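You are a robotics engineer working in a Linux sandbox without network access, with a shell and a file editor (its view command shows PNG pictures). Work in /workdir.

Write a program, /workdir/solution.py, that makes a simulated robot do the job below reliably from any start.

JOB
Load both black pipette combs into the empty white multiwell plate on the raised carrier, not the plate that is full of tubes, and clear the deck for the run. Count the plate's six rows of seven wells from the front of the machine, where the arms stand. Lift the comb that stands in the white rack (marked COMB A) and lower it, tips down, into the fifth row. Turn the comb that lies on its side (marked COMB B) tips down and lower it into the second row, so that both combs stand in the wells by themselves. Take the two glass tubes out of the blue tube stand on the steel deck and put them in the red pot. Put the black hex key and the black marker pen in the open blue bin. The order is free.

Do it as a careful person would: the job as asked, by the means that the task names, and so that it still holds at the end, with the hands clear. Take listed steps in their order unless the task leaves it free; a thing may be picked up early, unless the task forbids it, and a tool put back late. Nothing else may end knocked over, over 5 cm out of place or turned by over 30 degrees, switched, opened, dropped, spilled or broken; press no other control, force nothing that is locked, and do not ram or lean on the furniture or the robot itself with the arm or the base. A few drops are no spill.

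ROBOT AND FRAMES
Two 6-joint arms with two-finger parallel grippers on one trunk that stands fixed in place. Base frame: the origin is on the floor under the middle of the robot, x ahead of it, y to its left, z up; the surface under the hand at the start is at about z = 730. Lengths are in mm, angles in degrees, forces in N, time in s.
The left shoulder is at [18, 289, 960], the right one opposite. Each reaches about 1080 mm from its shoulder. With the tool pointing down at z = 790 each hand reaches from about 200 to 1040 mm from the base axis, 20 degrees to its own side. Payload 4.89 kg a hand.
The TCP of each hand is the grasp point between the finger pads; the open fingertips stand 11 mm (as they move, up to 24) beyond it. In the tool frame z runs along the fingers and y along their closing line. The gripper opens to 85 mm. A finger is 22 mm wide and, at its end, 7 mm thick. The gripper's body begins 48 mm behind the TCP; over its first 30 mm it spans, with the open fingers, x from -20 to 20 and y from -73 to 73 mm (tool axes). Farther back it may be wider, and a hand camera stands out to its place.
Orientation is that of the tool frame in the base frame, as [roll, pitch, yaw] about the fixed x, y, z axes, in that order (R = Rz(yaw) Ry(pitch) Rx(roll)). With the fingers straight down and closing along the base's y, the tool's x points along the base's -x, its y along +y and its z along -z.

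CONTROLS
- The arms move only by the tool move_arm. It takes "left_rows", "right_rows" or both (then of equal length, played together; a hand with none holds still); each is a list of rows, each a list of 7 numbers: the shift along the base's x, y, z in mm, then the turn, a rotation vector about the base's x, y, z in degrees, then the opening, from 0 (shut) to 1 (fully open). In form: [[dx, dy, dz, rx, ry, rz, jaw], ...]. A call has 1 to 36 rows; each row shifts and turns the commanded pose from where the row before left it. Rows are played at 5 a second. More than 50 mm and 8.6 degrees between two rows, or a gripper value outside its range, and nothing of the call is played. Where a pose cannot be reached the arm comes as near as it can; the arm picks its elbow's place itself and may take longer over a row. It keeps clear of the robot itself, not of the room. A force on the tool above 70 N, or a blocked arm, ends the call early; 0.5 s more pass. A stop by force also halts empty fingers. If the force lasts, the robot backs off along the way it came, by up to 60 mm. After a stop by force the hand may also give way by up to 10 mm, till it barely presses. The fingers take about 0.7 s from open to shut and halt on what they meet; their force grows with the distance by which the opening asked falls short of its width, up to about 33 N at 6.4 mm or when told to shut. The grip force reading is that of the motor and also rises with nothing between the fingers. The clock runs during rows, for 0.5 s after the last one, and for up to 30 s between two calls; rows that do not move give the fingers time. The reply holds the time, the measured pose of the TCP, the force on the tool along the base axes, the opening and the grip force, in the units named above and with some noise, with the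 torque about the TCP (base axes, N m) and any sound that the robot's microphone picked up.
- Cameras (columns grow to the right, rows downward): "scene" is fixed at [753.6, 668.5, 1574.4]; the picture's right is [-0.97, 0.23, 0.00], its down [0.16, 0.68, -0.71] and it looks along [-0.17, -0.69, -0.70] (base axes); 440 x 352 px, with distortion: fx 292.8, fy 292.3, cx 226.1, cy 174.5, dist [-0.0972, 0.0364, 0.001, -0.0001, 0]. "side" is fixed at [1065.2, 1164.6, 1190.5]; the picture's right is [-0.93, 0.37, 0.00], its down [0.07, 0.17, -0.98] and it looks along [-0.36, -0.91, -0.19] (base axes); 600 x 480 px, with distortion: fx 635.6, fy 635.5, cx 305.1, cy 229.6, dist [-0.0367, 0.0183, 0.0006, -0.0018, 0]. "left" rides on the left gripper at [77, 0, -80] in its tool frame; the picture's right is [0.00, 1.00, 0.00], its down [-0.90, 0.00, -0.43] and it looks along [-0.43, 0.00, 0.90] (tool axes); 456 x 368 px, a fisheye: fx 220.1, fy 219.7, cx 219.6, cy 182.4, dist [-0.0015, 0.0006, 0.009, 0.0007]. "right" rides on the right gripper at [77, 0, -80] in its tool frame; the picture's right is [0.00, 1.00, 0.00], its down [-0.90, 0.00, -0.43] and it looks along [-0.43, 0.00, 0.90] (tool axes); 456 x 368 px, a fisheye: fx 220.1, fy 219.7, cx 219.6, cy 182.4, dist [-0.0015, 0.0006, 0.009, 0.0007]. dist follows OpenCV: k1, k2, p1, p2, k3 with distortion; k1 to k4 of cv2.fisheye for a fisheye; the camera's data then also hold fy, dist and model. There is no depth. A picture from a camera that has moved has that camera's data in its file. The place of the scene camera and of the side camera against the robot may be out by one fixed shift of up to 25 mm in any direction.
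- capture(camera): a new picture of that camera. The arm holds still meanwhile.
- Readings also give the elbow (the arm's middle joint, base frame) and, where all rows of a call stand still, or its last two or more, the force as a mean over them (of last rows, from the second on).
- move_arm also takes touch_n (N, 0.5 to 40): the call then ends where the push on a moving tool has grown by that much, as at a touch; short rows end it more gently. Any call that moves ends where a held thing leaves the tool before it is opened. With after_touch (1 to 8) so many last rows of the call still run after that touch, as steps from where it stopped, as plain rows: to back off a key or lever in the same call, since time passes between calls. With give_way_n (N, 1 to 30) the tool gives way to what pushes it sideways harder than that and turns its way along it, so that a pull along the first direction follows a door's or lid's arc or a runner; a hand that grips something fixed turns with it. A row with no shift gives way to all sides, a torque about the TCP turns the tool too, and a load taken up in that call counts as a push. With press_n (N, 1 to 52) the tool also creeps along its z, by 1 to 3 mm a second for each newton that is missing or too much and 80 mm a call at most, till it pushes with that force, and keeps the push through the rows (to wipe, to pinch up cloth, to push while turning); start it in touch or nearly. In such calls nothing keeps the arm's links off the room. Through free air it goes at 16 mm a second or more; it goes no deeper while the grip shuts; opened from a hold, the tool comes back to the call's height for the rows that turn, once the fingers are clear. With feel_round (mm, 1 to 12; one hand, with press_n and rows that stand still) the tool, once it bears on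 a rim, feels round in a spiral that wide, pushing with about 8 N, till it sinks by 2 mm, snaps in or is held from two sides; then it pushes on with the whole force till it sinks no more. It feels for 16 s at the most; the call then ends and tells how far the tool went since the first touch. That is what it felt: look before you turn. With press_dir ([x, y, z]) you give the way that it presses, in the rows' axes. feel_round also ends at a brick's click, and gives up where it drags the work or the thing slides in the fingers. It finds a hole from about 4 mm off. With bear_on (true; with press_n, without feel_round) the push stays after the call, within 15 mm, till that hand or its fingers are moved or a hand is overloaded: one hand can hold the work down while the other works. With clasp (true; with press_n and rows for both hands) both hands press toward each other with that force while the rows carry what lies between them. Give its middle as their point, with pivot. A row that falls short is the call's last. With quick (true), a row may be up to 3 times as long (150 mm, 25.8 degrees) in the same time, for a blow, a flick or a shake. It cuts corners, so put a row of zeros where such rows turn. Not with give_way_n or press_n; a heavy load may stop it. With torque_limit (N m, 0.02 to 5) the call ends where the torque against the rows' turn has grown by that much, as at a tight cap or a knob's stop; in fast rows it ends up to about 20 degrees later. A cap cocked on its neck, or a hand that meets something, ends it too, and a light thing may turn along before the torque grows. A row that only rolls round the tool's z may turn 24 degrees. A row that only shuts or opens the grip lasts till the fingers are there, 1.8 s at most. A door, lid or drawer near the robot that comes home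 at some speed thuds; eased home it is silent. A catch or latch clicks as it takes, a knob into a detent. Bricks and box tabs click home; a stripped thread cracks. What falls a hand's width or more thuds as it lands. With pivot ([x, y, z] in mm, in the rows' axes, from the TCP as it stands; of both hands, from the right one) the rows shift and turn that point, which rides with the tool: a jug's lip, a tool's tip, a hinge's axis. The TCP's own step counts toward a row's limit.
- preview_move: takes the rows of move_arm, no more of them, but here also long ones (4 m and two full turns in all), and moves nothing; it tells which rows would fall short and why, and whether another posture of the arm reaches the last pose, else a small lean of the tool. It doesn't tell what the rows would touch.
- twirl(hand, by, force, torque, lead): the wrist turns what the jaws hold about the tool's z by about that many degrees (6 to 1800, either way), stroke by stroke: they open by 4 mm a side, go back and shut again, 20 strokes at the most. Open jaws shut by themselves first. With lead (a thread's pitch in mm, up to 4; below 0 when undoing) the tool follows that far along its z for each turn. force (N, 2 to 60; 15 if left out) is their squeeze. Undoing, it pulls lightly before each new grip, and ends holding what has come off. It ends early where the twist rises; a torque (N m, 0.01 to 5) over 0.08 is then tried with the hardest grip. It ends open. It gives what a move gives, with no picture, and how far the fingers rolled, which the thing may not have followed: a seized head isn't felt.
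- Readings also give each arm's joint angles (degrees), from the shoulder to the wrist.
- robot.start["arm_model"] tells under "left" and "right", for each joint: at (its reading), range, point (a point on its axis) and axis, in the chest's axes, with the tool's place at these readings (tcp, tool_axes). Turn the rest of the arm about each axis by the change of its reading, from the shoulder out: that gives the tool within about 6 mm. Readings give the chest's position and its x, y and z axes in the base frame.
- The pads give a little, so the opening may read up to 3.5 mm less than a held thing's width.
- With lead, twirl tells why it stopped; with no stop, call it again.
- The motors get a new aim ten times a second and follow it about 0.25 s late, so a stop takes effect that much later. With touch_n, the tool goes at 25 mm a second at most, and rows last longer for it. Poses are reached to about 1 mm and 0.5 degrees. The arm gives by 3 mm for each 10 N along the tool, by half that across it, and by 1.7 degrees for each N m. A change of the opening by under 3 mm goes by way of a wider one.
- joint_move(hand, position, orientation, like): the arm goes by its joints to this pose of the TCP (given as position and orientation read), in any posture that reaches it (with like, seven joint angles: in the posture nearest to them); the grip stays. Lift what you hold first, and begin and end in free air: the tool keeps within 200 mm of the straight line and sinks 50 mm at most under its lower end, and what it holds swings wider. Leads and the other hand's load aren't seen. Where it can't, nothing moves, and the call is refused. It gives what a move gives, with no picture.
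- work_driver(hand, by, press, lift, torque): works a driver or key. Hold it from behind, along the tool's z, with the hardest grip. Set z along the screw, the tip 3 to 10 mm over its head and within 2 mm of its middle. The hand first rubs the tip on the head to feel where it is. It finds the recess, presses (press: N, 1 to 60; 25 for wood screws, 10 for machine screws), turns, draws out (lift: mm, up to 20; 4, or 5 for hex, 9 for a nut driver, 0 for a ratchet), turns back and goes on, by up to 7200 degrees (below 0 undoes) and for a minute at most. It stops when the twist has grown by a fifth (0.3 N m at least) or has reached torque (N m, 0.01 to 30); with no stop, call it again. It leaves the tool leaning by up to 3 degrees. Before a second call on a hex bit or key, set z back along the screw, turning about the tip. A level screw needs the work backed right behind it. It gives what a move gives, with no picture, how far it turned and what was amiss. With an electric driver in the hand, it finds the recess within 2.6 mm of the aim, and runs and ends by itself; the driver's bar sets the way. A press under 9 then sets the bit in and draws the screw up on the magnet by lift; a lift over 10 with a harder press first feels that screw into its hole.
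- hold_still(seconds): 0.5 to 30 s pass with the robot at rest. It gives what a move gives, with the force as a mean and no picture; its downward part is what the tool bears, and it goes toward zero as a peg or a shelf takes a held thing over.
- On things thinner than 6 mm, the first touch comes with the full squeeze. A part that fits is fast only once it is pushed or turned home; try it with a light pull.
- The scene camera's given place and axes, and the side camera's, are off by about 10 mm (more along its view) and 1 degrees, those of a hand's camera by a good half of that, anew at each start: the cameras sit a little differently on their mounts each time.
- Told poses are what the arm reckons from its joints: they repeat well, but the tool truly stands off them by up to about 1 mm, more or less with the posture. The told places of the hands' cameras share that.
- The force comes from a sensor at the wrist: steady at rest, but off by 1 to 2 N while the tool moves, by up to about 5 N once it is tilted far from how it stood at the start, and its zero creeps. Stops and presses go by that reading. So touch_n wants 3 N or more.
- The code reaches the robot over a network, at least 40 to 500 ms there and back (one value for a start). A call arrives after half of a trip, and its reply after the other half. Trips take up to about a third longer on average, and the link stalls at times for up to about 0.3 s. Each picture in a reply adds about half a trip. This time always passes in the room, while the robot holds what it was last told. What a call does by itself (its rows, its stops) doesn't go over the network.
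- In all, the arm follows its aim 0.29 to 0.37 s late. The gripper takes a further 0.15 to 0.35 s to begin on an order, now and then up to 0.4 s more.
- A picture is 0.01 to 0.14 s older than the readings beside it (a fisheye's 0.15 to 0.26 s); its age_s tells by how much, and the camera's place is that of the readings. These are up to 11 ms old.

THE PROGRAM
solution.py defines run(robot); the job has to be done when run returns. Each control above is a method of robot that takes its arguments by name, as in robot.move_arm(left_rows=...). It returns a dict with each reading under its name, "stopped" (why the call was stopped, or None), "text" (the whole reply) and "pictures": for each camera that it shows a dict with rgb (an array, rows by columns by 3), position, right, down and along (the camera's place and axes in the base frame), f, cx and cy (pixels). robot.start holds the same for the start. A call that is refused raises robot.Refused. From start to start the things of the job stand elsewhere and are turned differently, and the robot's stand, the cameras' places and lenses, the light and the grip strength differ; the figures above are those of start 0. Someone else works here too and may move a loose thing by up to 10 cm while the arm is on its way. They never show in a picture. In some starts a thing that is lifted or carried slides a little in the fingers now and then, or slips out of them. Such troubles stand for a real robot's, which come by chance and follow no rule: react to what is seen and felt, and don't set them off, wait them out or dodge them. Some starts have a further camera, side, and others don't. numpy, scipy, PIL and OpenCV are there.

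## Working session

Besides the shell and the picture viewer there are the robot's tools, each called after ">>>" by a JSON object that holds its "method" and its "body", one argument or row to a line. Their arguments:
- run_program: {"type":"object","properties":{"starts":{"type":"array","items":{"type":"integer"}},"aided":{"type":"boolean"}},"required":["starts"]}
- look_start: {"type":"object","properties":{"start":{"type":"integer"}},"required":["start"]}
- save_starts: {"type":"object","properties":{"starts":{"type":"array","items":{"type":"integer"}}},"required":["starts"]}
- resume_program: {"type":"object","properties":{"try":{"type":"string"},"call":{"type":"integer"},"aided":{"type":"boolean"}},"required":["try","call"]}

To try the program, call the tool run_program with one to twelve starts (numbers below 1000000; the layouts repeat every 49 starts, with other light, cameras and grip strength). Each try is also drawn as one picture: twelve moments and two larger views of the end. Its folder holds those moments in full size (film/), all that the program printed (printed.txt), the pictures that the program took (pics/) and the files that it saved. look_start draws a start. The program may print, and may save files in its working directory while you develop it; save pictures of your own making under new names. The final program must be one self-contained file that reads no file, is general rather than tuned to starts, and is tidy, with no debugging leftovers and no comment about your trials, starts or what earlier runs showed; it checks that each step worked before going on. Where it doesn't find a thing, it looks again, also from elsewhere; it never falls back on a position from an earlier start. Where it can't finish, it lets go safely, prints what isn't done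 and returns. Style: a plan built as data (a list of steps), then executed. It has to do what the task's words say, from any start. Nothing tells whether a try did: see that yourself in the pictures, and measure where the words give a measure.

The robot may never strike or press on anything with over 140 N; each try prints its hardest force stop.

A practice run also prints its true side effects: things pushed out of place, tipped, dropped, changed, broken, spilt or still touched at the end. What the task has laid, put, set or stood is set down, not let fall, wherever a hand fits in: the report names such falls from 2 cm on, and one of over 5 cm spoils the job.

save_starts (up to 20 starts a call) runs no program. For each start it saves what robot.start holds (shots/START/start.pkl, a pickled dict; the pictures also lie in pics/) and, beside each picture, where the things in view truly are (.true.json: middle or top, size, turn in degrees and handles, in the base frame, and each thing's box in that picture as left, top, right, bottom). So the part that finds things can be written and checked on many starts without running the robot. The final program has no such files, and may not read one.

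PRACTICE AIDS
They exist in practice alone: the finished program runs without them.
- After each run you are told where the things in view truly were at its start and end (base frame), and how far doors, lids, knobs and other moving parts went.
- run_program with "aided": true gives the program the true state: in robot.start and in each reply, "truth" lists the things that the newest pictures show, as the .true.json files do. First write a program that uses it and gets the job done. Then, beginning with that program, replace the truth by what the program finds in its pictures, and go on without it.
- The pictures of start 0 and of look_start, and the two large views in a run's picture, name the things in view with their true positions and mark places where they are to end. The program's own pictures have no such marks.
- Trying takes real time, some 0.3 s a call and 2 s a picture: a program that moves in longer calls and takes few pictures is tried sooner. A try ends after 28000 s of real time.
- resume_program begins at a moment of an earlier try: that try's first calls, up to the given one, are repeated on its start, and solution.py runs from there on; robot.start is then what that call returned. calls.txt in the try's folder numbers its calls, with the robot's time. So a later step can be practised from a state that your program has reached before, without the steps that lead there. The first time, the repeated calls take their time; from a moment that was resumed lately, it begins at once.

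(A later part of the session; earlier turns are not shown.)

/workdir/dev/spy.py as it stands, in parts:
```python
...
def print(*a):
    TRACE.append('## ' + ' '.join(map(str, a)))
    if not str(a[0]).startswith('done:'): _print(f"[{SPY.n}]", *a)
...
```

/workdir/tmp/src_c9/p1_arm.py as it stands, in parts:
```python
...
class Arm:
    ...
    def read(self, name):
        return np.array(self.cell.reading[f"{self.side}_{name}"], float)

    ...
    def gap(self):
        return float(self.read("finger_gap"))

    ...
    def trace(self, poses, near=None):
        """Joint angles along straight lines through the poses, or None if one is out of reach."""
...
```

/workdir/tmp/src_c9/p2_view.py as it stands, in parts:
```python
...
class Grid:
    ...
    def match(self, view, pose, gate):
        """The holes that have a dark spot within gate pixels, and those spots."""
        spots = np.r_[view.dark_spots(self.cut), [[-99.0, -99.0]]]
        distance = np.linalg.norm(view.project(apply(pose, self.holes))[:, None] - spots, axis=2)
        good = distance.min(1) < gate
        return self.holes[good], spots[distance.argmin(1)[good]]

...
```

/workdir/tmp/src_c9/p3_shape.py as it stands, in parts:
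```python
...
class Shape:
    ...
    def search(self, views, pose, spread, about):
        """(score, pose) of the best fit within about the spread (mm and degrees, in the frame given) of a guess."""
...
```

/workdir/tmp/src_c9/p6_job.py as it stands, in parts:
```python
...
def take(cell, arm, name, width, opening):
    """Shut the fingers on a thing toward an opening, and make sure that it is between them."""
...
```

```bash
cd /workdir && cat dev/tr.sh; for r in 226:98:118 232:100:135 233:98:133; do IFS=: read s a b <<< $r; echo == $s; dev/tr.sh 039_start$s $a $b 200 | grep -v "accept:\|spot:\|note:" ; done
```

```text
#!/bin/bash
# tr.sh RUN FROM TO : trace between call numbers
awk -v a=$2 -v b=$3 '/^[0-9]+ /{n=$1} n>=a && n<=b' /workdir/runs/$1/trace.txt | sed 's/load_comb\///; s/stopped in row/row/; s/ cpu0\.0//; s/(right hand)//; s/(left hand)//; s/the force on the tool changed by as.*/touch/; s/z\[-\?0\.0, -\?0\.0, 1\.0\]//; s/, / /g' | cut -c1-${4:-190}
== 226
98 t268 r attempt/stow/pinch/approach/arrive/travel n11 -> [442.6 -70.3 854.5] F[0.6 -0.6 -0.2] T[0.08 0.09 0.01] gap14.0 g0.0
99 PIC35 right attempt/stow/pinch/approach/arrive
100 t270 r attempt/stow/pinch/close_in/line n5 -> [443.0 -70.4 807.5] F[0.7 0.4 -0.5] T[-0.08 0.1 0.01] gap14.0 g0.1
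101 t272 r attempt/stow/pinch/close_in/feel n10 -> [442.9 -70.6 760.9] F[0.2 -1.1 0.5] T[0.15 0.02 0.02] gap14.0 g0.1
102 t275 r attempt/stow/pinch/feel n12 -> [442.7 -70.4 754.1] F[0.2 -0.6 1.1] T[0.05 -0.01 0.02] gap14.4 g0.1 STOP row 10 : touch
103 t276 r attempt/stow/pinch/press n4 -> [442.7 -70.3 754.1] F[-0.9 -1.1 5.9] T[0.03 0.01 -0.01] gap14.4 g0.3
104 t278 r attempt/stow/pinch/take/grip/stay n3 -> [442.8 -70.3 754.0] F[-0.2 -0.6 5.1] T[0.05 0.04 -0.01] gap6.4 g28.0
105 t280 r attempt/stow/seat_key/press n4 -> [442.8 -70.2 754.0] F[-3.8 -3.3 19.3] T[0.01 0.11 -0.02] gap6.4 g28.5
106 t283 r attempt/stow/seat_key n11 -> [449.4 -71.0 755.9] F[-1.9 -2.6 17.6] T[0.0 0.12 -0.06] gap5.6 g28.0
107 t286 r attempt/stow/seat_key n11 -> [443.4 -70.1 754.0] F[0.4 -1.9 16.9] T[-0.07 0.14 -0.01] gap5.6 g28.0
108 t287 r attempt/stow/seat_key/press n4 -> [442.9 -70.0 754.2] F[2.9 -0.1 4.6] T[-0.04 0.1 0.0] gap5.6 g27.8
109 t289 r attempt/stow/carry n7 -> [441.7 -70.7 851.7] F[0.4 -0.5 -0.6] T[0.07 0.07 -0.02] gap5.6 g28.0
110 t292 r attempt/stow/over/arrive/travel n5 -> [442.2 -70.7 921.6] F[0.2 0.1 -1.0] T[-0.02 0.04 -0.02] gap5.6 g27.9
111 t296 r attempt/stow/over/arrive/travel n18 -> [360.7 150.1 909.2] F[0.8 0.5 -0.1] T[-0.07 0.11 0.0] gap0.0 g22.3 STOP row 18 : the held thing left the tool; the comm heard=thud
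## hex key into the bin: the key slipped out of the fingers
112 t298 r attempt/stow/lies_in_bin/look_at/travel n8 -> [365.3 158.1 926.4] F[0.5 0.7 -0.5] T[-0.11 0.04 -0.01] gap0.0 g22.0
113 PIC36 right attempt/stow/lies_in_bin/look_at
## done: hex key into the bin
114 t302 r attempt/stow/locate/look_closely/look_at/travel n11 -> [314.2 -93.6 899.8] F[0.6 0.4 -0.3] T[-0.06 0.08 0.0] gap0.0 g21.7
115 PIC37 right attempt/stow/locate/look_closely/look_at
116 t308 r attempt/stow/pinch/approach/arrive/travel n17 -> [305.3 -109.0 854.0] F[-0.4 -0.6 -0.1] T[0.07 -0.04 0.01] gap26.0 g0.0
117 PIC38 right attempt/stow/pinch/approach/arrive
118 t310 r attempt/stow/pinch/close_in/line n5 -> [305.0 -109.0 807.7] F[0.5 -0.3 -0.1] T[0.01 0.06 0.01] gap26.0 g0.1
== 232
100 t283 r attempt/stow/pinch/close_in/line n5 -> [483.4 -78.2 807.6] F[1.5 -1.4 0.6] T[0.21 0.21 0.01] gap14.4 g0.0
101 t286 r attempt/stow/pinch/close_in/feel n10 -> [483.1 -78.2 761.3] F[0.9 -1.0 0.7] T[0.15 0.14 0.0] gap14.4 g0.2
102 t288 r attempt/stow/pinch/feel n12 -> [483.1 -78.3 754.1] F[0.8 -0.3 1.2] T[0.05 0.1 0.01] gap14.4 g0.0 STOP row 10 : touch
103 t290 r attempt/stow/pinch/press n4 -> [483.1 -78.2 754.0] F[-0.1 -1.1 6.3] T[0.07 0.14 0.01] gap14.4 g0.0
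104 t292 r attempt/stow/pinch/take/grip/stay n3 -> [483.3 -78.1 753.9] F[0.3 -0.8 6.3] T[0.08 0.13 0.02] gap6.0 g23.8
105 t294 r attempt/stow/seat_key/press n4 -> [483.3 -78.1 753.9] F[-3.4 -3.0 19.6] T[0.04 0.2 0.0] gap6.0 g23.7
106 t297 r attempt/stow/seat_key n10 -> [477.4 -75.9 755.8] F[-3.8 -2.7 16.1] T[0.06 0.22 0.01] gap5.6 g22.7
107 t299 r attempt/stow/seat_key n10 -> [483.5 -77.9 754.0] F[-2.2 0.5 16.1] T[0.03 0.14 0.01] gap5.6 g22.7
108 t302 r attempt/stow/seat_key n10 -> [477.3 -76.1 756.0] F[-2.2 -0.2 14.7] T[0.07 0.18 -0.02] gap5.6 g23.0
109 t305 r attempt/stow/seat_key n10 -> [483.7 -78.0 753.8] F[-3.0 -2.1 16.4] T[-0.03 0.2 -0.04] gap5.6 g22.1
110 t308 r attempt/stow/seat_key n10 -> [477.6 -75.9 756.0] F[-4.1 -3.5 16.2] T[0.14 0.2 0.03] gap5.6 g22.3
111 t311 r attempt/stow/seat_key n10 -> [483.8 -78.1 754.0] F[-4.1 0.9 18.2] T[0.02 0.24 0.03] gap5.6 g22.1
112 t312 r attempt/stow/seat_key/press n4 -> [483.8 -78.1 754.0] F[-0.1 2.2 5.3] T[0.0 -0.03 0.0] gap5.6 g22.5
113 t314 r attempt/stow/carry n7 -> [483.1 -79.1 851.7] F[0.1 0.2 -0.1] T[-0.03 0.02 -0.01] gap5.6 g23.0
114 t317 r attempt/stow/over/arrive/travel n5 -> [428.4 -123.9 881.0] F[0.9 -0.8 0.1] T[0.1 0.14 0.01] gap5.6 g22.7
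115 t321 r attempt/stow/over/arrive/travel n15 -> [438.4 157.5 978.7] F[0.6 -0.8 -0.2] T[0.12 0.09 0.0] gap5.2 g23.1
116 t323 r attempt/stow/over/arrive/travel n7 -> [438.0 156.7 909.6] F[0.2 -0.4 0.6] T[0.06 0.04 0.0] gap0.0 g20.5 STOP row 7 : the held thing left the tool; the comma
## hex key into the bin: the key slipped out of the fingers
117 t326 r attempt/stow/lies_in_bin/look_at/travel n7 -> [442.8 165.1 926.1] F[0.7 -0.6 -0.4] T[0.09 0.1 0.0] gap0.0 g19.7
118 PIC36 right attempt/stow/lies_in_bin/look_at
## done: hex key into the bin
119 t330 r attempt/stow/locate/look_closely/look_at/travel n12 -> [605.8 -101.6 958.4] F[-0.3 0.0 0.9] T[0.01 -0.03 0.01] gap0.0 g19.6
120 PIC37 right attempt/stow/locate/look_closely/look_at
121 t335 r attempt/stow/pinch/approach/arrive/travel n10 -> [586.9 -93.7 924.3] F[0.5 -0.4 0.2] T[0.07 0.07 -0.01] gap26.0 g0.0
122 t337 r attempt/stow/pinch/approach/arrive/travel n6 -> [586.8 -94.2 854.1] F[0.3 -0.6 1.3] T[0.11 0.07 0.01] gap26.0 g0.1
123 PIC38 right attempt/stow/pinch/approach/arrive
124 t339 r attempt/stow/pinch/close_in/line n5 -> [594.5 -97.6 808.5] F[0.4 0.0 0.7] T[0.02 0.09 -0.01] gap26.0 g0.0
125 t342 r attempt/stow/pinch/close_in/feel n10 -> [602.8 -101.7 762.5] F[0.3 -1.3 0.9] T[0.2 0.08 0.02] gap26.0 g0.1
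126 t343 r attempt/stow/pinch/close_in/trim n4 -> [602.0 -101.4 762.1] F[0.3 -0.7 1.8] T[0.13 0.09 0.01] gap26.0 g0.0
127 t346 r attempt/stow/pinch/feel n12 -> [602.0 -101.3 755.2] F[0.0 0.1 0.6] T[0.0 0.01 -0.01] gap26.0 g0.0 STOP row 11 : touch
128 t348 r attempt/stow/pinch/press n4 -> [602.1 -101.2 755.1] F[-1.0 0.2 4.8] T[-0.09 0.04 -0.01] gap26.0 g0.6
129 t350 r attempt/stow/pinch/take/grip/stay n3 -> [601.9 -101.1 755.5] F[-1.5 -0.8 7.6] T[0.04 0.04 -0.01] gap16.8 g8.9
130 t352 r attempt/stow/carry n8 -> [586.4 -93.1 851.3] F[0.3 -0.6 0.2] T[0.11 0.06 0.0] gap16.8 g9.2
131 t355 r attempt/stow/over/arrive/travel n17 -> [538.9 28.2 905.0] F[0.1 -0.8 -0.1] T[0.12 0.03 0.01] gap13.2 g0.1 STOP row 10 : the held thing left the tool; the comm heard=thud
## marker pen into the bin: the pen slipped out of the fingers
132 t362 r attempt/stow/locate/use/park/travel n28 -> [320.5 -600.1 1180.3] F[0.3 -0.1 0.9] T[0.02 0.05 0.01] gap13.2 g0.0
133 t369 l attempt/stow/locate/look_at/travel n26 -> [528.0 38.2 1018.5] F[-1.2 0.1 0.9] T[-0.01 -0.15 0.01] gap85.2 g0.0
134 PIC39 left attempt/stow/locate/look_at
135 t376 l attempt/stow/locate/look_closely/use/park/travel n24 -> [320.1 599.7 1180.0] F[-0.5 0.4 0.6] T[-0.04 -0.06 0.0] gap85.2 g0.1
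== 233
98 t276 r attempt/stow/pinch/feel n12 -> [528.0 -117.1 755.0] F[0.2 -0.4 0.2] T[0.06 0.04 0.02] gap14.4 g0.1 STOP row 9 : touch
99 t278 r attempt/stow/pinch/press n4 -> [528.0 -117.0 754.9] F[-1.9 -0.6 4.3] T[0.04 -0.06 0.05] gap14.4 g0.1
100 t284 r attempt/stow/pinch/take/grip/stay n3 -> [528.0 -116.7 754.8] F[-1.1 0.2 5.5] T[0.06 -0.02 0.02] gap6.1 g3.5
101 t286 r attempt/stow/seat_key/press n4 -> [528.0 -116.7 754.8] F[-4.8 -2.4 18.1] T[-0.01 0.03 0.02] gap6.1 g3.7
102 t288 r attempt/stow/seat_key n11 -> [533.8 -114.2 756.7] F[-3.2 0.4 18.8] T[0.01 0.09 -0.02] gap6.1 g3.7
103 t292 r attempt/stow/seat_key n11 -> [528.2 -116.9 754.8] F[-2.6 -1.0 15.9] T[-0.02 -0.17 -0.01] gap6.1 g4.0
104 t294 r attempt/stow/seat_key n10 -> [534.4 -114.1 756.9] F[-1.6 -0.9 18.0] T[-0.01 0.04 -0.02] gap6.1 g3.9
105 t297 r attempt/stow/seat_key n10 -> [528.3 -116.6 754.5] F[-0.9 1.2 15.6] T[0.11 -0.08 0.03] gap6.1 g4.4
106 t300 r attempt/stow/seat_key n10 -> [534.5 -114.4 756.9] F[-2.5 0.1 17.0] T[-0.11 -0.08 0.03] gap6.1 g3.8
107 t303 r attempt/stow/seat_key n10 -> [528.3 -116.5 754.8] F[-0.9 -1.2 16.6] T[0.19 -0.07 0.01] gap6.1 g3.7
108 t304 r attempt/stow/seat_key/press n4 -> [528.4 -116.5 754.9] F[1.4 -0.4 6.4] T[0.25 -0.09 0.02] gap6.1 g3.8
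109 t306 r attempt/stow/carry n7 -> [527.0 -116.3 851.8] F[0.6 0.1 -0.5] T[-0.01 0.08 0.0] gap6.1 g4.0
110 t310 r attempt/stow/over/arrive/travel n27 -> [505.7 28.7 903.0] F[0.6 -0.4 -0.1] T[0.03 0.09 0.0] gap0.0 g28.6 STOP row 14 : the held thing left the tool; the comm heard=thud
## hex key into the bin: the key slipped out of the fingers
111 t317 r attempt/stow/locate/use/park/travel n28 -> [319.7 -599.6 1180.5] F[0.5 0.0 -0.4] T[0.04 0.1 0.02] gap0.0 g28.7
112 t323 l attempt/stow/locate/look_at/travel n24 -> [476.7 50.7 1018.9] F[1.0 0.1 -0.3] T[-0.03 0.14 0.0] gap85.1 g0.0
113 PIC36 left attempt/stow/locate/look_at
114 t331 l attempt/stow/locate/look_closely/use/park/travel n22 -> [320.0 600.2 1180.2] F[1.1 -0.2 -0.1] T[0.03 0.15 -0.01] gap85.1 g0.0
115 t338 r attempt/stow/locate/look_closely/look_at/travel n31 -> [487.8 52.8 876.2] F[-0.1 -0.7 0.2] T[0.13 -0.01 0.03] gap0.0 g28.8
116 PIC37 right attempt/stow/locate/look_closely/look_at
117 t344 r attempt/stow/pinch/approach/arrive/travel n12 -> [455.3 48.9 855.5] F[0.2 -0.1 -0.6] T[0.01 0.03 0.01] gap14.8 g0.0
118 PIC38 right attempt/stow/pinch/approach/arrive
119 t346 r attempt/stow/pinch/close_in/line n5 -> [456.1 49.4 808.0] F[0.0 0.2 -1.0] T[-0.02 0.02 0.01] gap14.8 g0.0
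120 t349 r attempt/stow/pinch/close_in/feel n10 -> [455.5 48.0 761.0] F[0.8 0.2 0.1] T[-0.03 0.12 0.03] gap14.8 g0.1
121 t350 r attempt/stow/pinch/close_in/trim n4 -> [455.9 49.0 761.2] F[0.2 -0.3 -0.3] T[0.04 0.03 0.03] gap14.8 g0.0
122 t353 r attempt/stow/pinch/feel n12 -> [456.2 49.1 755.0] F[0.9 1.0 0.5] T[-0.1 0.14 0.03] gap14.8 g0.0 STOP row 9 : touch
123 t354 r attempt/stow/pinch/press n4 -> [456.2 49.1 755.0] F[0.0 -0.8 4.6] T[-0.04 0.19 0.03] gap14.8 g0.0
124 t357 r attempt/stow/pinch/take/grip/stay n3 -> [456.3 49.3 754.9] F[-0.8 -0.6 4.6] T[-0.05 0.02 0.01] gap6.1 g34.3
125 t358 r attempt/stow/seat_key/press n4 -> [456.4 49.3 754.9] F[-3.5 -3.4 16.8] T[-0.08 0.13 0.02] gap6.1 g34.1
126 t361 r attempt/stow/seat_key n11 -> [457.8 43.1 756.8] F[-2.4 -0.7 15.9] T[-0.04 -0.12 -0.01] gap5.1 g33.1
127 t364 r attempt/stow/seat_key n11 -> [457.0 49.1 755.0] F[-3.5 -3.2 15.7] T[0.15 0.1 -0.02] gap5.1 g33.7
128 t366 r attempt/stow/seat_key/press n4 -> [457.2 49.3 755.0] F[-0.8 -1.4 7.2] T[0.1 0.09 0.01] gap5.1 g33.7
129 t368 r attempt/stow/carry n8 -> [456.7 48.0 853.1] F[-0.2 -0.5 -0.7] T[0.06 -0.04 -0.03] gap5.1 g33.6
130 t370 r attempt/stow/over/arrive/travel n5 -> [457.6 48.8 920.1] F[0.2 0.4 -0.9] T[-0.08 0.01 0.0] gap0.0 g29.2 STOP row 5 : the held thing left the tool; the comma heard=thud
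## hex key into the bin: the key slipped out of the fingers
131 t377 r attempt/stow/locate/use/park/travel n28 -> [319.4 -600.1 1179.5] F[-0.2 -0.4 -0.6] T[0.06 -0.02 0.0] gap0.0 g28.7
132 t383 l attempt/stow/locate/look_at/travel n24 -> [464.0 47.9 1018.2] F[0.9 0.2 -0.1] T[-0.05 0.14 -0.01] gap85.1 g0.0
133 PIC39 left attempt/stow/locate/look_at
```

```bash
cd /workdir && cat runs/039_start226/printed.txt; ls runs/039_start226; sed -n 100,116p runs/039_start226/calls.txt | cut -c1-250
```

```text
[111] hex key into the bin: the key slipped out of the fingers
[172] comb B into the second row: the comb B slipped out of the fingers
[173] comb B into the second row: stopped in row 1 (left hand): the held thing left the tool; the commanded pose is now the measured one
[195] comb B into the second row: the comb B slipped out of the fingers
[250] the job is done
calls.txt
film
film.png
log.pkl
pics
printed.txt
solution.py
trace.txt
100 269.6 s move_arm
101 272.3 s move_arm
102 274.9 s move_arm
103 276.4 s move_arm
104 278.2 s move_arm
105 279.7 s move_arm
106 282.6 s move_arm
107 285.6 s move_arm
108 287.1 s move_arm
109 289.2 s move_arm
110 291.6 s move_arm
111 295.8 s move_arm
112 298.4 s move_arm
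113 298.5 s capture
114 302.5 s move_arm
115 302.5 s capture
116 307.8 s move_arm
```

```bash
cd /workdir && for r in 226:160:222 232:192:222; do IFS=: read s a b <<< $r; echo == $s; dev/tr.sh 039_start$s $a $b 215 | grep -v "accept:\|spot:\|PIC\|travel n\|standing" | sed 's/attempt\///' ; done
```

```text
== 226
160 t423 l take_lying/slide_comb/slide/carry n8 -> [815.2 62.2 755.8] F[1.0 -1.2 1.2] T[0.3 0.28 0.01] gap24.8 g29.8
      note: comb B [690.0 9.8 760.6] yaw-3.8 z[0.922 0.388 0.003] ERR[-50.7 0.1 -0.1] tyaw-82.0 tilt90/89.8 dyaw14.8 H[-54.9 15.2 -0.4]
161 t425 l take_lying/slide_comb/slide/let_go/grip/stay n3 -> [815.1 62.3 755.8] F[0.7 -0.5 0.4] T[0.07 0.09 0.0] gap45.2 g0.1
162 t427 l take_lying/slide_comb/slide/let_go/line n8 -> [815.1 62.1 865.8] F[0.1 0.4 0.1] T[-0.04 0.0 -0.02] gap45.2 g0.0
      note: comb B [690.0 9.6 760.6] yaw-3.7 z[0.921 0.389 0.003] ERR[-0.8 -0.1 -0.1] tyaw-67.0 tilt90/89.8 dyaw-0.1 H[-1.0 0.0 -0.4]
      note: comb B [690.1 9.7 760.6] yaw-3.8 z[0.921 0.388 0.003] ERR[-0.7 0.0 -0.1] tyaw-67.0 tilt90/89.8 dyaw-0.1 H[-0.8 0.1 -0.4]
167 t438 l take_lying/close_in/line n5 -> [822.1 65.2 807.2] F[0.6 1.1 0.4] T[-0.13 0.07 0.05] gap40.0 g0.1
168 t441 l take_lying/close_in/feel n10 -> [823.1 65.5 757.2] F[0.7 0.3 1.4] T[-0.02 0.05 0.02] gap40.0 g0.1
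169 t442 l take_lying/close_in/trim n4 -> [823.1 65.7 757.5] F[0.9 0.5 1.1] T[-0.03 0.07 0.02] gap40.0 g0.1
170 t444 l take_lying/close_in/trim n4 -> [823.0 65.5 756.9] F[0.3 0.3 0.7] T[-0.01 0.01 0.03] gap40.0 g0.0
171 t446 l take_lying/take/grip/stay n3 -> [822.9 65.5 757.1] F[0.3 1.4 2.8] T[0.13 0.2 0.12] gap24.8 g29.7
      note: comb B None
172 t454 l take_lying/carry n36 -> [755.6 37.2 992.2] F[1.0 -7.2 2.3] T[0.14 0.4 0.89] gap0.0 g22.4 heard=thud
      note: comb B None
## comb B into the second row: the comb B slipped out of the fingers
## comb B into the second row: row 1 : the held thing left the tool; the commanded pose is now the measured one
      in_rack: comb B 0.11 [592.6 289.9 747.6] yaw-179.7 z[0.588 -0.0 0.809] ERR[-256.2 206.8 67.6] tyaw-70.0 tilt90/36.0 dyaw-19.8 H[-282.5 186.8 125.5] cpu1.8
      across_rack: comb B 0.23 [660.7 257.3 731.3] yaw-0.5 z[-0.338 -0.002 0.941] ERR[-245.1 174.1 59.5] tyaw-70.0 tilt90/19.7 dyaw-20.4 H[-315.1 153.9 123.7] cpu4.1
      note: comb B [811.5 56.2 761.0] yaw-104.0 z[0.944 0.33 -0.0] ERR[-0.5 -0.2 0.0] tyaw-70.0 tilt90/90.0 dyaw-0.7 H[-0.4 -0.5 -0.5]
      note: comb B [811.1 56.4 761.0] yaw-106.3 z[0.942 0.336 -0.0] ERR[-1.1 0.4 0.0] tyaw-70.0 tilt90/90.0 dyaw-0.4 H[-1.0 0.4 -0.5]
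      note: comb B [810.5 56.3 761.0] yaw-141.9 z[0.942 0.336 -0.0] ERR[-1.7 0.3 0.0] tyaw-70.0 tilt90/90.0 dyaw-0.3 H[-1.6 0.4 -0.5]
180 t500 l take_lying/slide_comb/close_in/line n5 -> [918.3 94.3 801.6] F[-0.1 -2.6 1.5] T[0.29 0.09 0.14] gap45.6 g0.1
181 t502 l take_lying/slide_comb/close_in/feel n10 -> [940.1 102.5 757.6] F[0.0 -2.7 1.7] T[0.3 0.12 0.14] gap45.6 g0.0
182 t504 l take_lying/slide_comb/close_in/trim n4 -> [940.0 102.6 757.6] F[0.2 -2.8 1.3] T[0.34 0.11 0.14] gap45.6 g0.0
183 t506 l take_lying/slide_comb/take/grip/stay n3 -> [940.0 102.6 757.6] F[-0.8 -2.4 1.7] T[0.28 0.07 0.1] gap24.8 g29.9
      note: comb B None
184 t509 l take_lying/slide_comb/slide/carry n15 -> [815.5 102.2 757.5] F[1.9 -2.0 1.6] T[0.2 0.17 0.14] gap24.8 g29.6
      note: comb B [686.0 55.9 761.1] yaw-160.1 z[0.942 0.336 -0.002] ERR[-126.2 -0.1 -0.0] tyaw-70.0 tilt90/90.1 dyaw-0.3 H[-126.2 -0.0 -0.6]
185 t511 l take_lying/slide_comb/slide/let_go/grip/stay n3 -> [815.5 102.3 757.6] F[-0.1 -2.8 1.2] T[0.34 0.06 0.14] gap45.2 g0.0
186 t514 l take_lying/slide_comb/slide/let_go/line n8 -> [766.8 86.5 855.2] F[-0.3 -2.4 0.8] T[0.3 0.02 0.12] gap45.2 g0.1
      note: comb B [685.7 56.3 761.1] yaw-160.3 z[0.943 0.334 -0.002] ERR[-1.4 0.2 -0.0] tyaw-70.0 tilt90/90.1 dyaw-0.5 H[-1.4 0.0 -0.6]
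      note: comb B [686.0 56.4 761.1] yaw-160.3 z[0.943 0.333 -0.002] ERR[-1.1 0.2 -0.0] tyaw-70.0 tilt90/90.1 dyaw-0.5 H[-1.0 0.1 -0.6]
191 t525 l take_lying/close_in/line n5 -> [821.7 104.0 807.6] F[0.5 0.4 1.1] T[-0.03 0.01 0.01] gap40.0 g0.1
192 t528 l take_lying/close_in/feel n11 -> [821.4 103.9 756.7] F[0.3 0.8 0.7] T[-0.09 -0.01 0.03] gap40.0 g0.0
193 t529 l take_lying/close_in/trim n4 -> [821.5 104.0 757.0] F[0.5 0.9 0.6] T[-0.1 0.03 0.01] gap40.0 g0.0
194 t531 l take_lying/take/grip/stay n3 -> [821.7 104.2 757.1] F[0.6 0.8 0.9] T[0.2 0.15 0.03] gap24.8 g30.2
      note: comb B None
195 t538 l take_lying/carry n36 -> [755.3 80.4 982.7] F[-0.1 -7.0 2.9] T[0.17 0.43 0.83] gap0.0 g23.1 STOP row 36 : the held thing left the tool; the comma
      note: comb B None
## comb B into the second row: the comb B slipped out of the fingers
      in_rack: comb B 0.20 [600.0 290.1 737.0] yaw0.4 z[0.145 0.001 0.989] ERR[-284.4 157.2 64.2] tyaw-67.0 tilt90/8.4 dyaw-22.6 H[-324.3 134.3 128.1] cpu1.9
      across_rack: comb B 0.22 [658.9 232.7 729.8] yaw-0.2 z[-0.338 0.003 0.941] ERR[-264.8 99.9 57.9] tyaw-67.0 tilt90/19.7 dyaw-23.2 H[-333.8 77.0 122.1] cpu4.6
      note: comb B [831.7 101.6 761.0] yaw-93.6 z[0.923 0.385 -0.0] ERR[0.0 -0.4 0.0] tyaw-67.0 tilt90/90.0 dyaw-0.4 H[-0.1 -0.5 -0.5]
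      note: comb B [831.4 102.2 761.0] yaw-115.6 z[0.922 0.386 -0.0] ERR[-0.3 0.3 0.0] tyaw-67.0 tilt90/90.0 dyaw-0.3 H[-0.5 0.2 -0.5]
      note: comb B [831.6 101.8 761.0] yaw-140.1 z[0.922 0.388 -0.0] ERR[-0.2 0.0 0.0] tyaw-67.0 tilt90/90.0 dyaw-0.2 H[-0.4 0.1 -0.5]
202 t582 l take_lying/slide_comb/close_in/line n5 -> [867.4 117.2 825.7] F[0.6 -0.1 1.1] T[0.02 0.08 0.01] gap18.0 g0.1
203 t585 l take_lying/slide_comb/close_in/feel n10 -> [867.7 117.1 778.9] F[0.3 -2.0 5.3] T[0.15 -0.04 0.0] gap17.2 g0.0
204 t586 l take_lying/slide_comb/close_in/trim n4 -> [867.1 116.4 777.8] F[-0.6 -0.6 9.6] T[0.1 0.01 -0.02] gap16.8 g0.0
205 t588 l take_lying/slide_comb/close_in/trim n4 -> [867.9 116.9 776.6] F[-1.1 -1.2 10.6] T[0.11 -0.01 -0.01] gap16.8 g0.1
206 t589 l take_lying/slide_comb/take/grip/stay n3 -> [867.5 117.2 773.8] F[0.9 -1.5 6.0] T[0.09 0.08 -0.02] gap14.4 g17.1
      note: comb B None
207 t593 l take_lying/slide_comb/slide/carry n14 -> [831.8 99.4 773.4] F[1.5 -0.5 6.2] T[0.09 -0.03 -0.31] gap14.4 g16.9
      note: comb B [808.0 68.4 760.7] yaw168.5 z[0.613 0.79 -0.002] ERR[-48.7 -1.0 -0.5] tyaw-67.0 tilt90/90.1 dyaw29.2 H[-67.3 23.0 -1.1]
208 t595 l take_lying/slide_comb/slide/let_go/grip/stay n3 -> [831.8 99.4 773.5] F[0.4 0.3 0.7] T[0.01 0.04 -0.03] gap17.2 g0.0
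209 t597 l take_lying/slide_comb/slide/let_go/line n8 -> [831.8 99.4 880.1] F[-0.2 -0.4 0.3] T[0.06 -0.04 -0.03] gap18.0 g0.1
      note: comb B [806.5 69.9 762.5] yaw-117.9 z[0.631 0.775 -0.017] ERR[-0.8 -0.8 0.1] tyaw-39.0 tilt90/91.0 dyaw-0.1 H[-0.3 -0.8 -1.3]
      note: comb B [806.6 70.5 762.6] yaw-103.5 z[0.631 0.776 -0.021] ERR[-0.7 -0.2 -0.1] tyaw-39.0 tilt90/91.2 dyaw-0.1 H[-0.2 -0.2 -1.9]
215 t617 l take_lying/slide_comb/close_in/line n5 -> [893.1 176.0 805.2] F[0.5 -0.4 1.2] T[0.06 0.05 0.01] gap44.8 g0.1
216 t620 l take_lying/slide_comb/close_in/feel n11 -> [892.4 176.4 755.1] F[0.2 -0.2 0.5] T[0.03 0.01 0.0] gap44.8 g0.1
217 t621 l take_lying/slide_comb/close_in/trim n4 -> [892.4 176.6 754.0] F[0.3 -0.5 0.5] T[0.08 0.03 -0.01] gap44.8 g0.0
218 t623 l take_lying/slide_comb/close_in/trim n4 -> [892.2 175.1 755.1] F[0.6 -0.4 0.3] T[0.07 0.08 -0.01] gap44.8 g0.0
219 t624 l take_lying/slide_comb/take/grip/stay n3 -> [891.9 175.2 755.2] F[0.9 -0.7 -0.1] T[0.3 0.21 0.03] gap24.8 g29.5
      note: comb B None
220 t628 l take_lying/slide_comb/slide/carry n12 -> [801.4 164.0 755.5] F[1.1 -0.1 0.2] T[-0.09 0.08 0.1] gap24.8 g30.0
      note: comb B [691.8 84.9 761.7] yaw-122.6 z[0.81 0.586 -0.012] ERR[-101.0 -1.0 -0.3] tyaw-39.0 tilt90/90.7 dyaw-15.1 H[-89.9 -12.2 -1.5]
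221 t629 l take_lying/slide_comb/slide/let_go/grip/stay n3 -> [801.4 164.0 755.5] F[0.5 -0.2 0.6] T[0.04 0.07 -0.03] gap45.2 g0.0
222 t632 l take_lying/slide_comb/slide/let_go/line n8 -> [801.4 164.9 866.1] F[0.6 -1.0 -0.3] T[0.15 0.07 -0.03] gap45.2 g0.1
== 232
192 t531 l take_lying/close_in/line n5 -> [864.0 177.0 807.4] F[-0.1 -0.6 0.3] T[0.1 0.01 -0.02] gap40.0 g0.1
193 t534 l take_lying/close_in/feel n11 -> [864.0 177.0 758.1] F[0.1 -0.2 0.9] T[0.03 0.03 -0.02] gap40.0 g0.1
194 t536 l take_lying/take/grip/stay n3 -> [864.0 177.1 758.1] F[0.0 -1.1 0.0] T[0.24 0.11 -0.06] gap24.8 g25.1
      note: comb B None
195 t544 l take_lying/carry n36 -> [805.0 130.9 992.0] F[0.1 3.8 -5.2] T[-0.16 -0.08 -0.38] gap24.8 g24.5
      measure_held_comb: [799.9 127.4 849.1] yaw38.1 z[0.009 0.003 1.0] ERR[-0.5 -0.1 0.5] tyaw-52.0 tilt1/0.6 dyaw0.1 H[-0.8 -0.9 1.0] cpu2.3
      note: comb B None
## comb B into the second row: the comb B slipped out of the fingers
## comb B into the second row: row 1 : the held thing left the tool; the commanded pose is now the measured one
      in_rack: comb B 0.18 [650.3 339.4 738.9] yaw0.2 z[0.132 -0.001 0.991] ERR[-265.1 109.4 66.4] tyaw-53.0 tilt90/7.6 dyaw-36.8 H[-297.8 74.4 130.5] cpu2.0
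      across_rack: comb B 0.23 [588.3 323.6 802.6] yaw1.0 z[0.986 -0.002 -0.169] ERR[-266.6 93.5 47.8] tyaw-53.0 tilt90/99.8 dyaw-37.1 H[-253.9 58.5 50.1] cpu4.6
      note: comb B [872.9 181.0 761.0] yaw179.5 z[0.799 0.601 -0.0] ERR[1.2 -0.7 0.0] tyaw-53.0 tilt90/90.0 dyaw-0.1 H[1.8 0.1 -0.5]
      note: comb B [872.0 180.5 761.0] yaw-177.3 z[0.799 0.602 -0.0] ERR[0.3 -1.1 0.0] tyaw-53.0 tilt90/90.0 dyaw-0.0 H[0.8 -0.3 -0.5]
      note: comb B [870.2 179.8 763.4] yaw-126.5 z[0.797 0.604 -0.003] ERR[-1.7 -1.6 2.2] tyaw-53.0 tilt90/90.2 dyaw0.2 H[-1.3 -0.6 1.5]
205 t600 l take_lying/slide_comb/close_in/line n5 -> [962.0 248.9 802.4] F[-1.2 1.1 0.0] T[-0.16 -0.15 -0.1] gap45.2 g0.2
206 t602 l take_lying/slide_comb/close_in/feel n10 -> [979.3 262.8 759.2] F[-0.6 1.7 0.3] T[-0.23 -0.07 -0.1] gap45.2 g0.1
207 t604 l take_lying/slide_comb/take/grip/stay n3 -> [979.4 263.1 759.4] F[-1.0 2.3 0.6] T[-0.15 -0.17 -0.14] gap24.8 g24.7
      note: comb B None
208 t608 l take_lying/slide_comb/slide/carry n16 -> [857.0 212.7 759.2] F[1.3 2.7 1.8] T[-0.32 -0.15 -0.04] gap24.8 g24.9
      note: comb B [747.6 129.7 762.8] yaw-50.6 z[0.798 0.602 0.0] ERR[-124.1 -51.8 1.8] tyaw-53.0 tilt90/90.0 dyaw0.0 H[-123.6 -51.0 1.3]
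209 t610 l take_lying/slide_comb/slide/let_go/grip/stay n3 -> [856.8 212.5 758.2] F[-0.9 1.8 -0.4] T[-0.22 -0.15 -0.13] gap45.2 g0.1
210 t613 l take_lying/slide_comb/slide/let_go/line n8 -> [815.5 182.0 855.5] F[-0.7 1.7 -0.2] T[-0.2 -0.12 -0.1] gap45.2 g0.1
      note: comb B [747.3 129.2 762.7] yaw34.2 z[0.796 0.605 0.001] ERR[-0.6 -1.1 1.7] tyaw-53.0 tilt90/90.0 dyaw0.2 H[-1.2 -1.1 1.3]
      note: comb B [748.0 129.6 762.8] yaw84.7 z[0.798 0.602 0.003] ERR[0.3 -0.9 2.1] tyaw-53.0 tilt90/89.8 dyaw0.0 H[-0.2 -1.0 1.8]
215 t625 l take_lying/close_in/line n5 -> [861.9 216.6 807.6] F[-0.3 -0.4 0.5] T[0.07 -0.02 0.0] gap40.4 g0.0
216 t628 l take_lying/close_in/feel n10 -> [862.6 216.2 758.2] F[-0.5 0.1 0.3] T[-0.01 -0.05 0.01] gap40.4 g0.1
217 t630 l take_lying/take/grip/stay n3 -> [862.5 216.3 757.7] F[0.0 0.1 0.5] T[0.07 0.02 -0.02] gap24.8 g24.8
      note: comb B None
218 t636 l take_lying/carry n36 -> [830.0 190.9 877.9] F[-0.5 2.4 -0.5] T[-0.23 -0.11 -0.21] gap0.0 g18.8 STOP row 27 : the held thing left the tool; the comma
      note: comb B None
## comb B into the second row: the comb B slipped out of the fingers
      in_rack: comb B 0.20 [650.6 339.8 739.3] yaw0.2 z[0.125 0.001 0.992] ERR[-169.4 139.9 66.9] tyaw-53.0 tilt90/7.2 dyaw-36.8 H[-203.5 104.0 131.1] cpu2.3
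      across_rack: comb B 0.20 [590.1 311.6 837.2] yaw-0.1 z[0.864 0.005 -0.504] ERR[-175.3 112.0 54.3] tyaw-53.0 tilt90/120.2 dyaw-36.8 H[-168.6 76.3 35.9] cpu5.4
      note: comb B [775.4 151.2 761.0] yaw-154.7 z[0.798 0.603 -0.0] ERR[-0.4 -0.3 0.0] tyaw-53.0 tilt90/90.0 dyaw0.1 H[-0.9 -0.4 -0.5]
      note: comb B [775.2 150.5 761.0] yaw-124.5 z[0.8 0.599 -0.0] ERR[-0.4 -1.2 0.0] tyaw-53.0 tilt90/90.0 dyaw-0.2 H[-0.8 -1.6 -0.5]
```

```bash
cd /workdir && cat > dev/slips.py <<'EOF'
import glob,re,sys
for f in sorted(glob.glob('runs/0[23]*/trace.txt')):
    L=open(f).read().splitlines(); take=None; last=None; prev=None
    if not any('job is done' in l or 'not done' in l for l in L): continue
    for l in L:
        m=re.match(r'(\d+) t(\d+) (\w) (\S+) n(\d+) -> \[(.*?)\].*gap(\S+) g(\S+)(.*)',l)
        if m:
            prev,last=last,m
            if 'take/grip' in m[4]: take=m; lift=None
            if 'carry' in m[4] and 'slide' not in m[4]: lift=prev
        if 'slipped' in l and take:
            row=re.search(r'row (\d+)',last[9])
            print(f[5:17],l.split(': the ')[1][:6],'t+',int(last[2])-int((lift or take)[2]),last[4].split('/',2)[-1][-26:],f"row {row[1] if row else '-'}/{last[5]}",'z',last[6].split(',')[2],'gap',take[7],prev[7],'g',prev[8],'thud' in last[9])
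EOF
python3 dev/slips.py | grep -v 032_start219; grep -c . /dev/null; dev/tr.sh 039_start227 100 135 150 | grep -v "accept:\|spot:\|note:" | cut -c1-110
```

```text
024_start52/ key sl t+ 16 lower/feel row 7/11 z  763.1 gap 6.0 5.2 g 36.3 False
024_start52/ comb B t+ 15 seat/travel row 16/23 z  1259.3 gap 24.4 24.4 g 38.6 True
024_start57/ comb B t+ 8 take_lying/carry row -/36 z  993.0 gap 24.8 24.8 g 42.1 True
024_start57/ comb B t+ 14 seat/travel row 12/22 z  1173.6 gap 24.8 24.8 g 41.7 True
026_start60/ comb B t+ 8 take_lying/carry row -/36 z  992.0 gap 24.8 24.8 g 24.1 True
026_start64/ key sl t+ 2 carry row 8/8 z  846.2 gap 6.3 5.7 g 19.8 False
027_start100 comb A t+ 15 seat/travel/_dropping row -/4 z  1161.7 gap 24.8 45.2 g 0.0 False
027_start101 comb A t+ 16 seat/travel/_dropping row -/4 z  1203.9 gap 24.9 45.2 g 0.1 False
027_start101 comb B t+ 19 seat/travel/_dropping row -/4 z  1213.8 gap 24.4 44.7 g 0.0 False
027_start102 comb A t+ 16 seat/travel/_dropping row -/4 z  1175.4 gap 24.4 45.5 g 0.1 False
027_start102 comb B t+ 37 seat/feel/_dropping row -/4 z  1130.4 gap 24.9 45.2 g 0.2 False
027_start103 comb A t+ 12 seat/travel/_dropping row -/4 z  1073.8 gap 24.8 44.8 g 0.0 False
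027_start103 comb B t+ 34 seat/feel/_dropping row -/4 z  1141.3 gap 24.8 45.2 g 0.0 False
027_start104 comb A t+ 18 seat/travel/_dropping row -/4 z  1254.4 gap 24.8 44.8 g 0.0 False
027_start104 comb B t+ 17 seat/travel/_dropping row -/4 z  1243.8 gap 24.8 45.2 g 0.0 False
027_start105 comb A t+ 16 seat/travel/_dropping row -/4 z  1253.2 gap 24.9 44.8 g 0.0 False
027_start105 comb B t+ 6 take_lying/carry/_dropping row 27/36 z  884.7 gap 24.9 24.9 g 43.5 False
027_start105 comb B t+ 16 seat/travel/_dropping row -/4 z  1117.1 gap 24.9 44.8 g 0.0 False
032_start220 key sl t+ 5 over/travel row 5/12 z  871.6 gap 6.5 5.4 g 18.7 True
032_start222 key sl t+ 3 seat_key row -/11 z  760.1 gap 6.5 6.5 g 37.6 False
032_start222 key sl t+ 3 seat_key row -/10 z  760.1 gap 6.0 6.0 g 37.0 False
032_start223 key sl t+ 10 over/travel row 31/31 z  973.2 gap 6.3 5.6 g 13.0 True
032_start224 key sl t+ 3 carry row 7/7 z  850.8 gap 6.4 5.5 g 23.5 False
032_start224 key sl t+ 19 lower/feel row 28/28 z  773.4 gap 6.4 5.5 g 6.6 False
039_start226 key sl t+ 9 over/arrive/travel row 18/18 z  909.2 gap 6.4 5.6 g 27.9 True
039_start226 comb B t+ 8 take_lying/carry row -/36 z  992.2 gap 24.8 24.8 g 29.7 True
039_start226 comb B t+ 7 take_lying/carry row 36/36 z  982.7 gap 24.8 24.8 g 30.2 False
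039_start232 key sl t+ 11 over/arrive/travel row 7/7 z  909.6 gap 6.0 5.2 g 23.1 False
039_start232 pen sl t+ 5 over/arrive/travel row 10/17 z  905.0 gap 16.8 16.8 g 9.2 True
039_start232 comb B t+ 14 seat/travel row -/8 z  1142.9 gap 24.8 24.8 g 24.5 True
039_start232 comb B t+ 6 take_lying/carry row 27/36 z  877.9 gap 24.8 24.8 g 24.8 False
039_start233 key sl t+ 6 over/arrive/travel row 14/27 z  903.0 gap 6.1 6.1 g 4.0 True
039_start233 key sl t+ 4 over/arrive/travel row 5/5 z  920.1 gap 6.1 5.1 g 33.6 True
0
100 t281 r attempt/stow/pinch/take/grip/stay n3 -> [487.5 7.4 753.8] F[-0.8 -0.3 6.1] T[-0.1 0.01 -0.02] gap6.
101 t282 r attempt/stow/seat_key/press n4 -> [487.5 7.4 753.8] F[-4.0 -2.2 18.6] T[-0.21 0.08 -0.02] gap6.4 g2
102 t285 r attempt/stow/seat_key n10 -> [482.2 4.6 755.8] F[-3.0 -2.0 16.0] T[-0.05 0.15 -0.04] gap6.4 g21.2
103 t288 r attempt/stow/seat_key n10 -> [488.0 8.1 753.8] F[-1.8 0.2 16.1] T[-0.08 0.01 0.0] gap5.6 g20.1
104 t290 r attempt/stow/seat_key/press n4 -> [488.2 8.0 754.0] F[-0.3 1.0 7.5] T[-0.02 -0.05 -0.02] gap5.6 g20
105 t292 r attempt/stow/carry n8 -> [487.4 6.8 851.8] F[-0.1 0.7 -0.7] T[-0.11 -0.01 -0.02] gap5.6 g19.5
106 t295 r attempt/stow/over/arrive/travel n5 -> [487.5 7.5 921.9] F[-0.3 -0.1 -0.4] T[0.0 -0.05 -0.02] gap5.6
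107 t301 r attempt/stow/over/arrive/travel n26 -> [399.6 197.7 908.6] F[-0.7 -0.2 0.2] T[0.04 -0.12 -0.01] gap
108 PIC36 right attempt/stow/over/arrive
109 t303 r attempt/stow/over/trim n4 -> [398.8 198.1 908.6] F[-0.4 0.4 0.2] T[-0.05 -0.07 -0.01] gap5.6 g20.4
110 t309 r attempt/stow/lower/feel n28 -> [398.7 197.9 769.1] F[-0.3 0.2 0.1] T[-0.04 -0.05 0.0] gap5.6 g20.3
111 t312 r attempt/stow/lower/feel n11 -> [397.4 198.5 758.1] F[-0.2 0.7 0.5] T[-0.08 -0.07 0.0] gap5.6 g20.7 
112 t314 r attempt/stow/let_go/grip/stay n3 -> [397.4 198.5 758.2] F[-0.5 0.2 -0.2] T[-0.04 -0.08 -0.01] gap16
113 t316 r attempt/stow/let_go/line n10 -> [397.0 197.8 908.5] F[0.1 0.2 0.3] T[-0.03 0.01 -0.01] gap16.8 g0.0
114 t322 r attempt/stow/lies_in_bin/look_at/travel n21 -> [402.7 206.1 927.0] F[-0.3 0.7 -0.1] T[-0.11 -0.06 -
115 PIC37 right attempt/stow/lies_in_bin/look_at
## done: hex key into the bin
116 t326 r attempt/stow/locate/look_closely/look_at/travel n11 -> [359.3 -51.0 899.7] F[0.1 -0.1 0.2] T[0.0 0.
117 PIC38 right attempt/stow/locate/look_closely/look_at
118 t333 r attempt/stow/pinch/approach/arrive/travel n23 -> [348.0 -67.2 853.9] F[-0.1 0.2 0.1] T[-0.04 -0.01 
119 PIC39 right attempt/stow/pinch/approach/arrive
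120 t335 r attempt/stow/pinch/close_in/line n5 -> [348.4 -66.8 807.1] F[-0.1 0.0 0.5] T[-0.01 -0.03 0.0] gap26
121 t338 r attempt/stow/pinch/close_in/feel n10 -> [348.4 -66.8 760.2] F[-0.2 0.6 -0.2] T[-0.09 -0.03 0.0] gap
122 t340 r attempt/stow/pinch/close_in/trim n4 -> [348.4 -66.9 760.2] F[-0.6 0.3 -0.2] T[-0.05 -0.09 -0.01] ga
123 t342 r attempt/stow/pinch/close_in/trim n4 -> [349.0 -65.8 760.2] F[0.1 0.0 -0.2] T[-0.01 0.01 -0.01] gap2
124 t344 r attempt/stow/pinch/feel n11 -> [348.4 -66.8 753.6] F[0.1 -0.1 0.3] T[0.04 0.0 -0.01] gap26.0 g0.1 S
125 t346 r attempt/stow/pinch/press n4 -> [348.5 -66.8 753.5] F[-1.0 -1.0 5.1] T[0.03 0.01 0.03] gap26.0 g0.5
126 t348 r attempt/stow/pinch/take/grip/stay n3 -> [348.5 -66.7 753.9] F[-1.7 -1.7 8.7] T[0.06 -0.04 0.0] gap1
127 t350 r attempt/stow/carry n8 -> [348.2 -66.7 851.6] F[-0.5 0.7 0.3] T[-0.11 -0.07 -0.01] gap16.5 g10.9
128 t359 r attempt/stow/over/arrive/travel n36 -> [404.1 173.7 965.7] F[0.2 -0.3 -0.5] T[0.04 0.02 -0.02] gap1
129 t361 r attempt/stow/over/arrive/travel n5 -> [399.6 199.1 978.5] F[-0.8 0.4 -0.5] T[-0.06 -0.13 -0.01] gap
130 t363 r attempt/stow/over/arrive/travel n7 -> [399.8 199.4 908.6] F[-0.3 0.3 0.5] T[-0.05 -0.05 0.0] gap16.
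131 PIC40 right attempt/stow/over/arrive
132 t365 r attempt/stow/over/trim n4 -> [397.7 199.2 909.1] F[-0.1 0.2 -0.4] T[-0.03 -0.01 0.0] gap16.5 g11.0
133 t372 r attempt/stow/lower/feel n29 -> [397.8 199.8 770.3] F[-0.3 0.4 0.0] T[-0.07 -0.05 0.01] gap16.5 g10.
134 t374 r attempt/stow/lower/feel n11 -> [397.8 199.7 762.8] F[-0.1 0.4 0.6] T[-0.03 -0.03 -0.01] gap16.5 g10
135 t376 r attempt/stow/let_go/grip/stay n3 -> [397.8 199.8 762.8] F[-0.3 0.2 0.2] T[-0.04 -0.05 0.01] gap28.0
```

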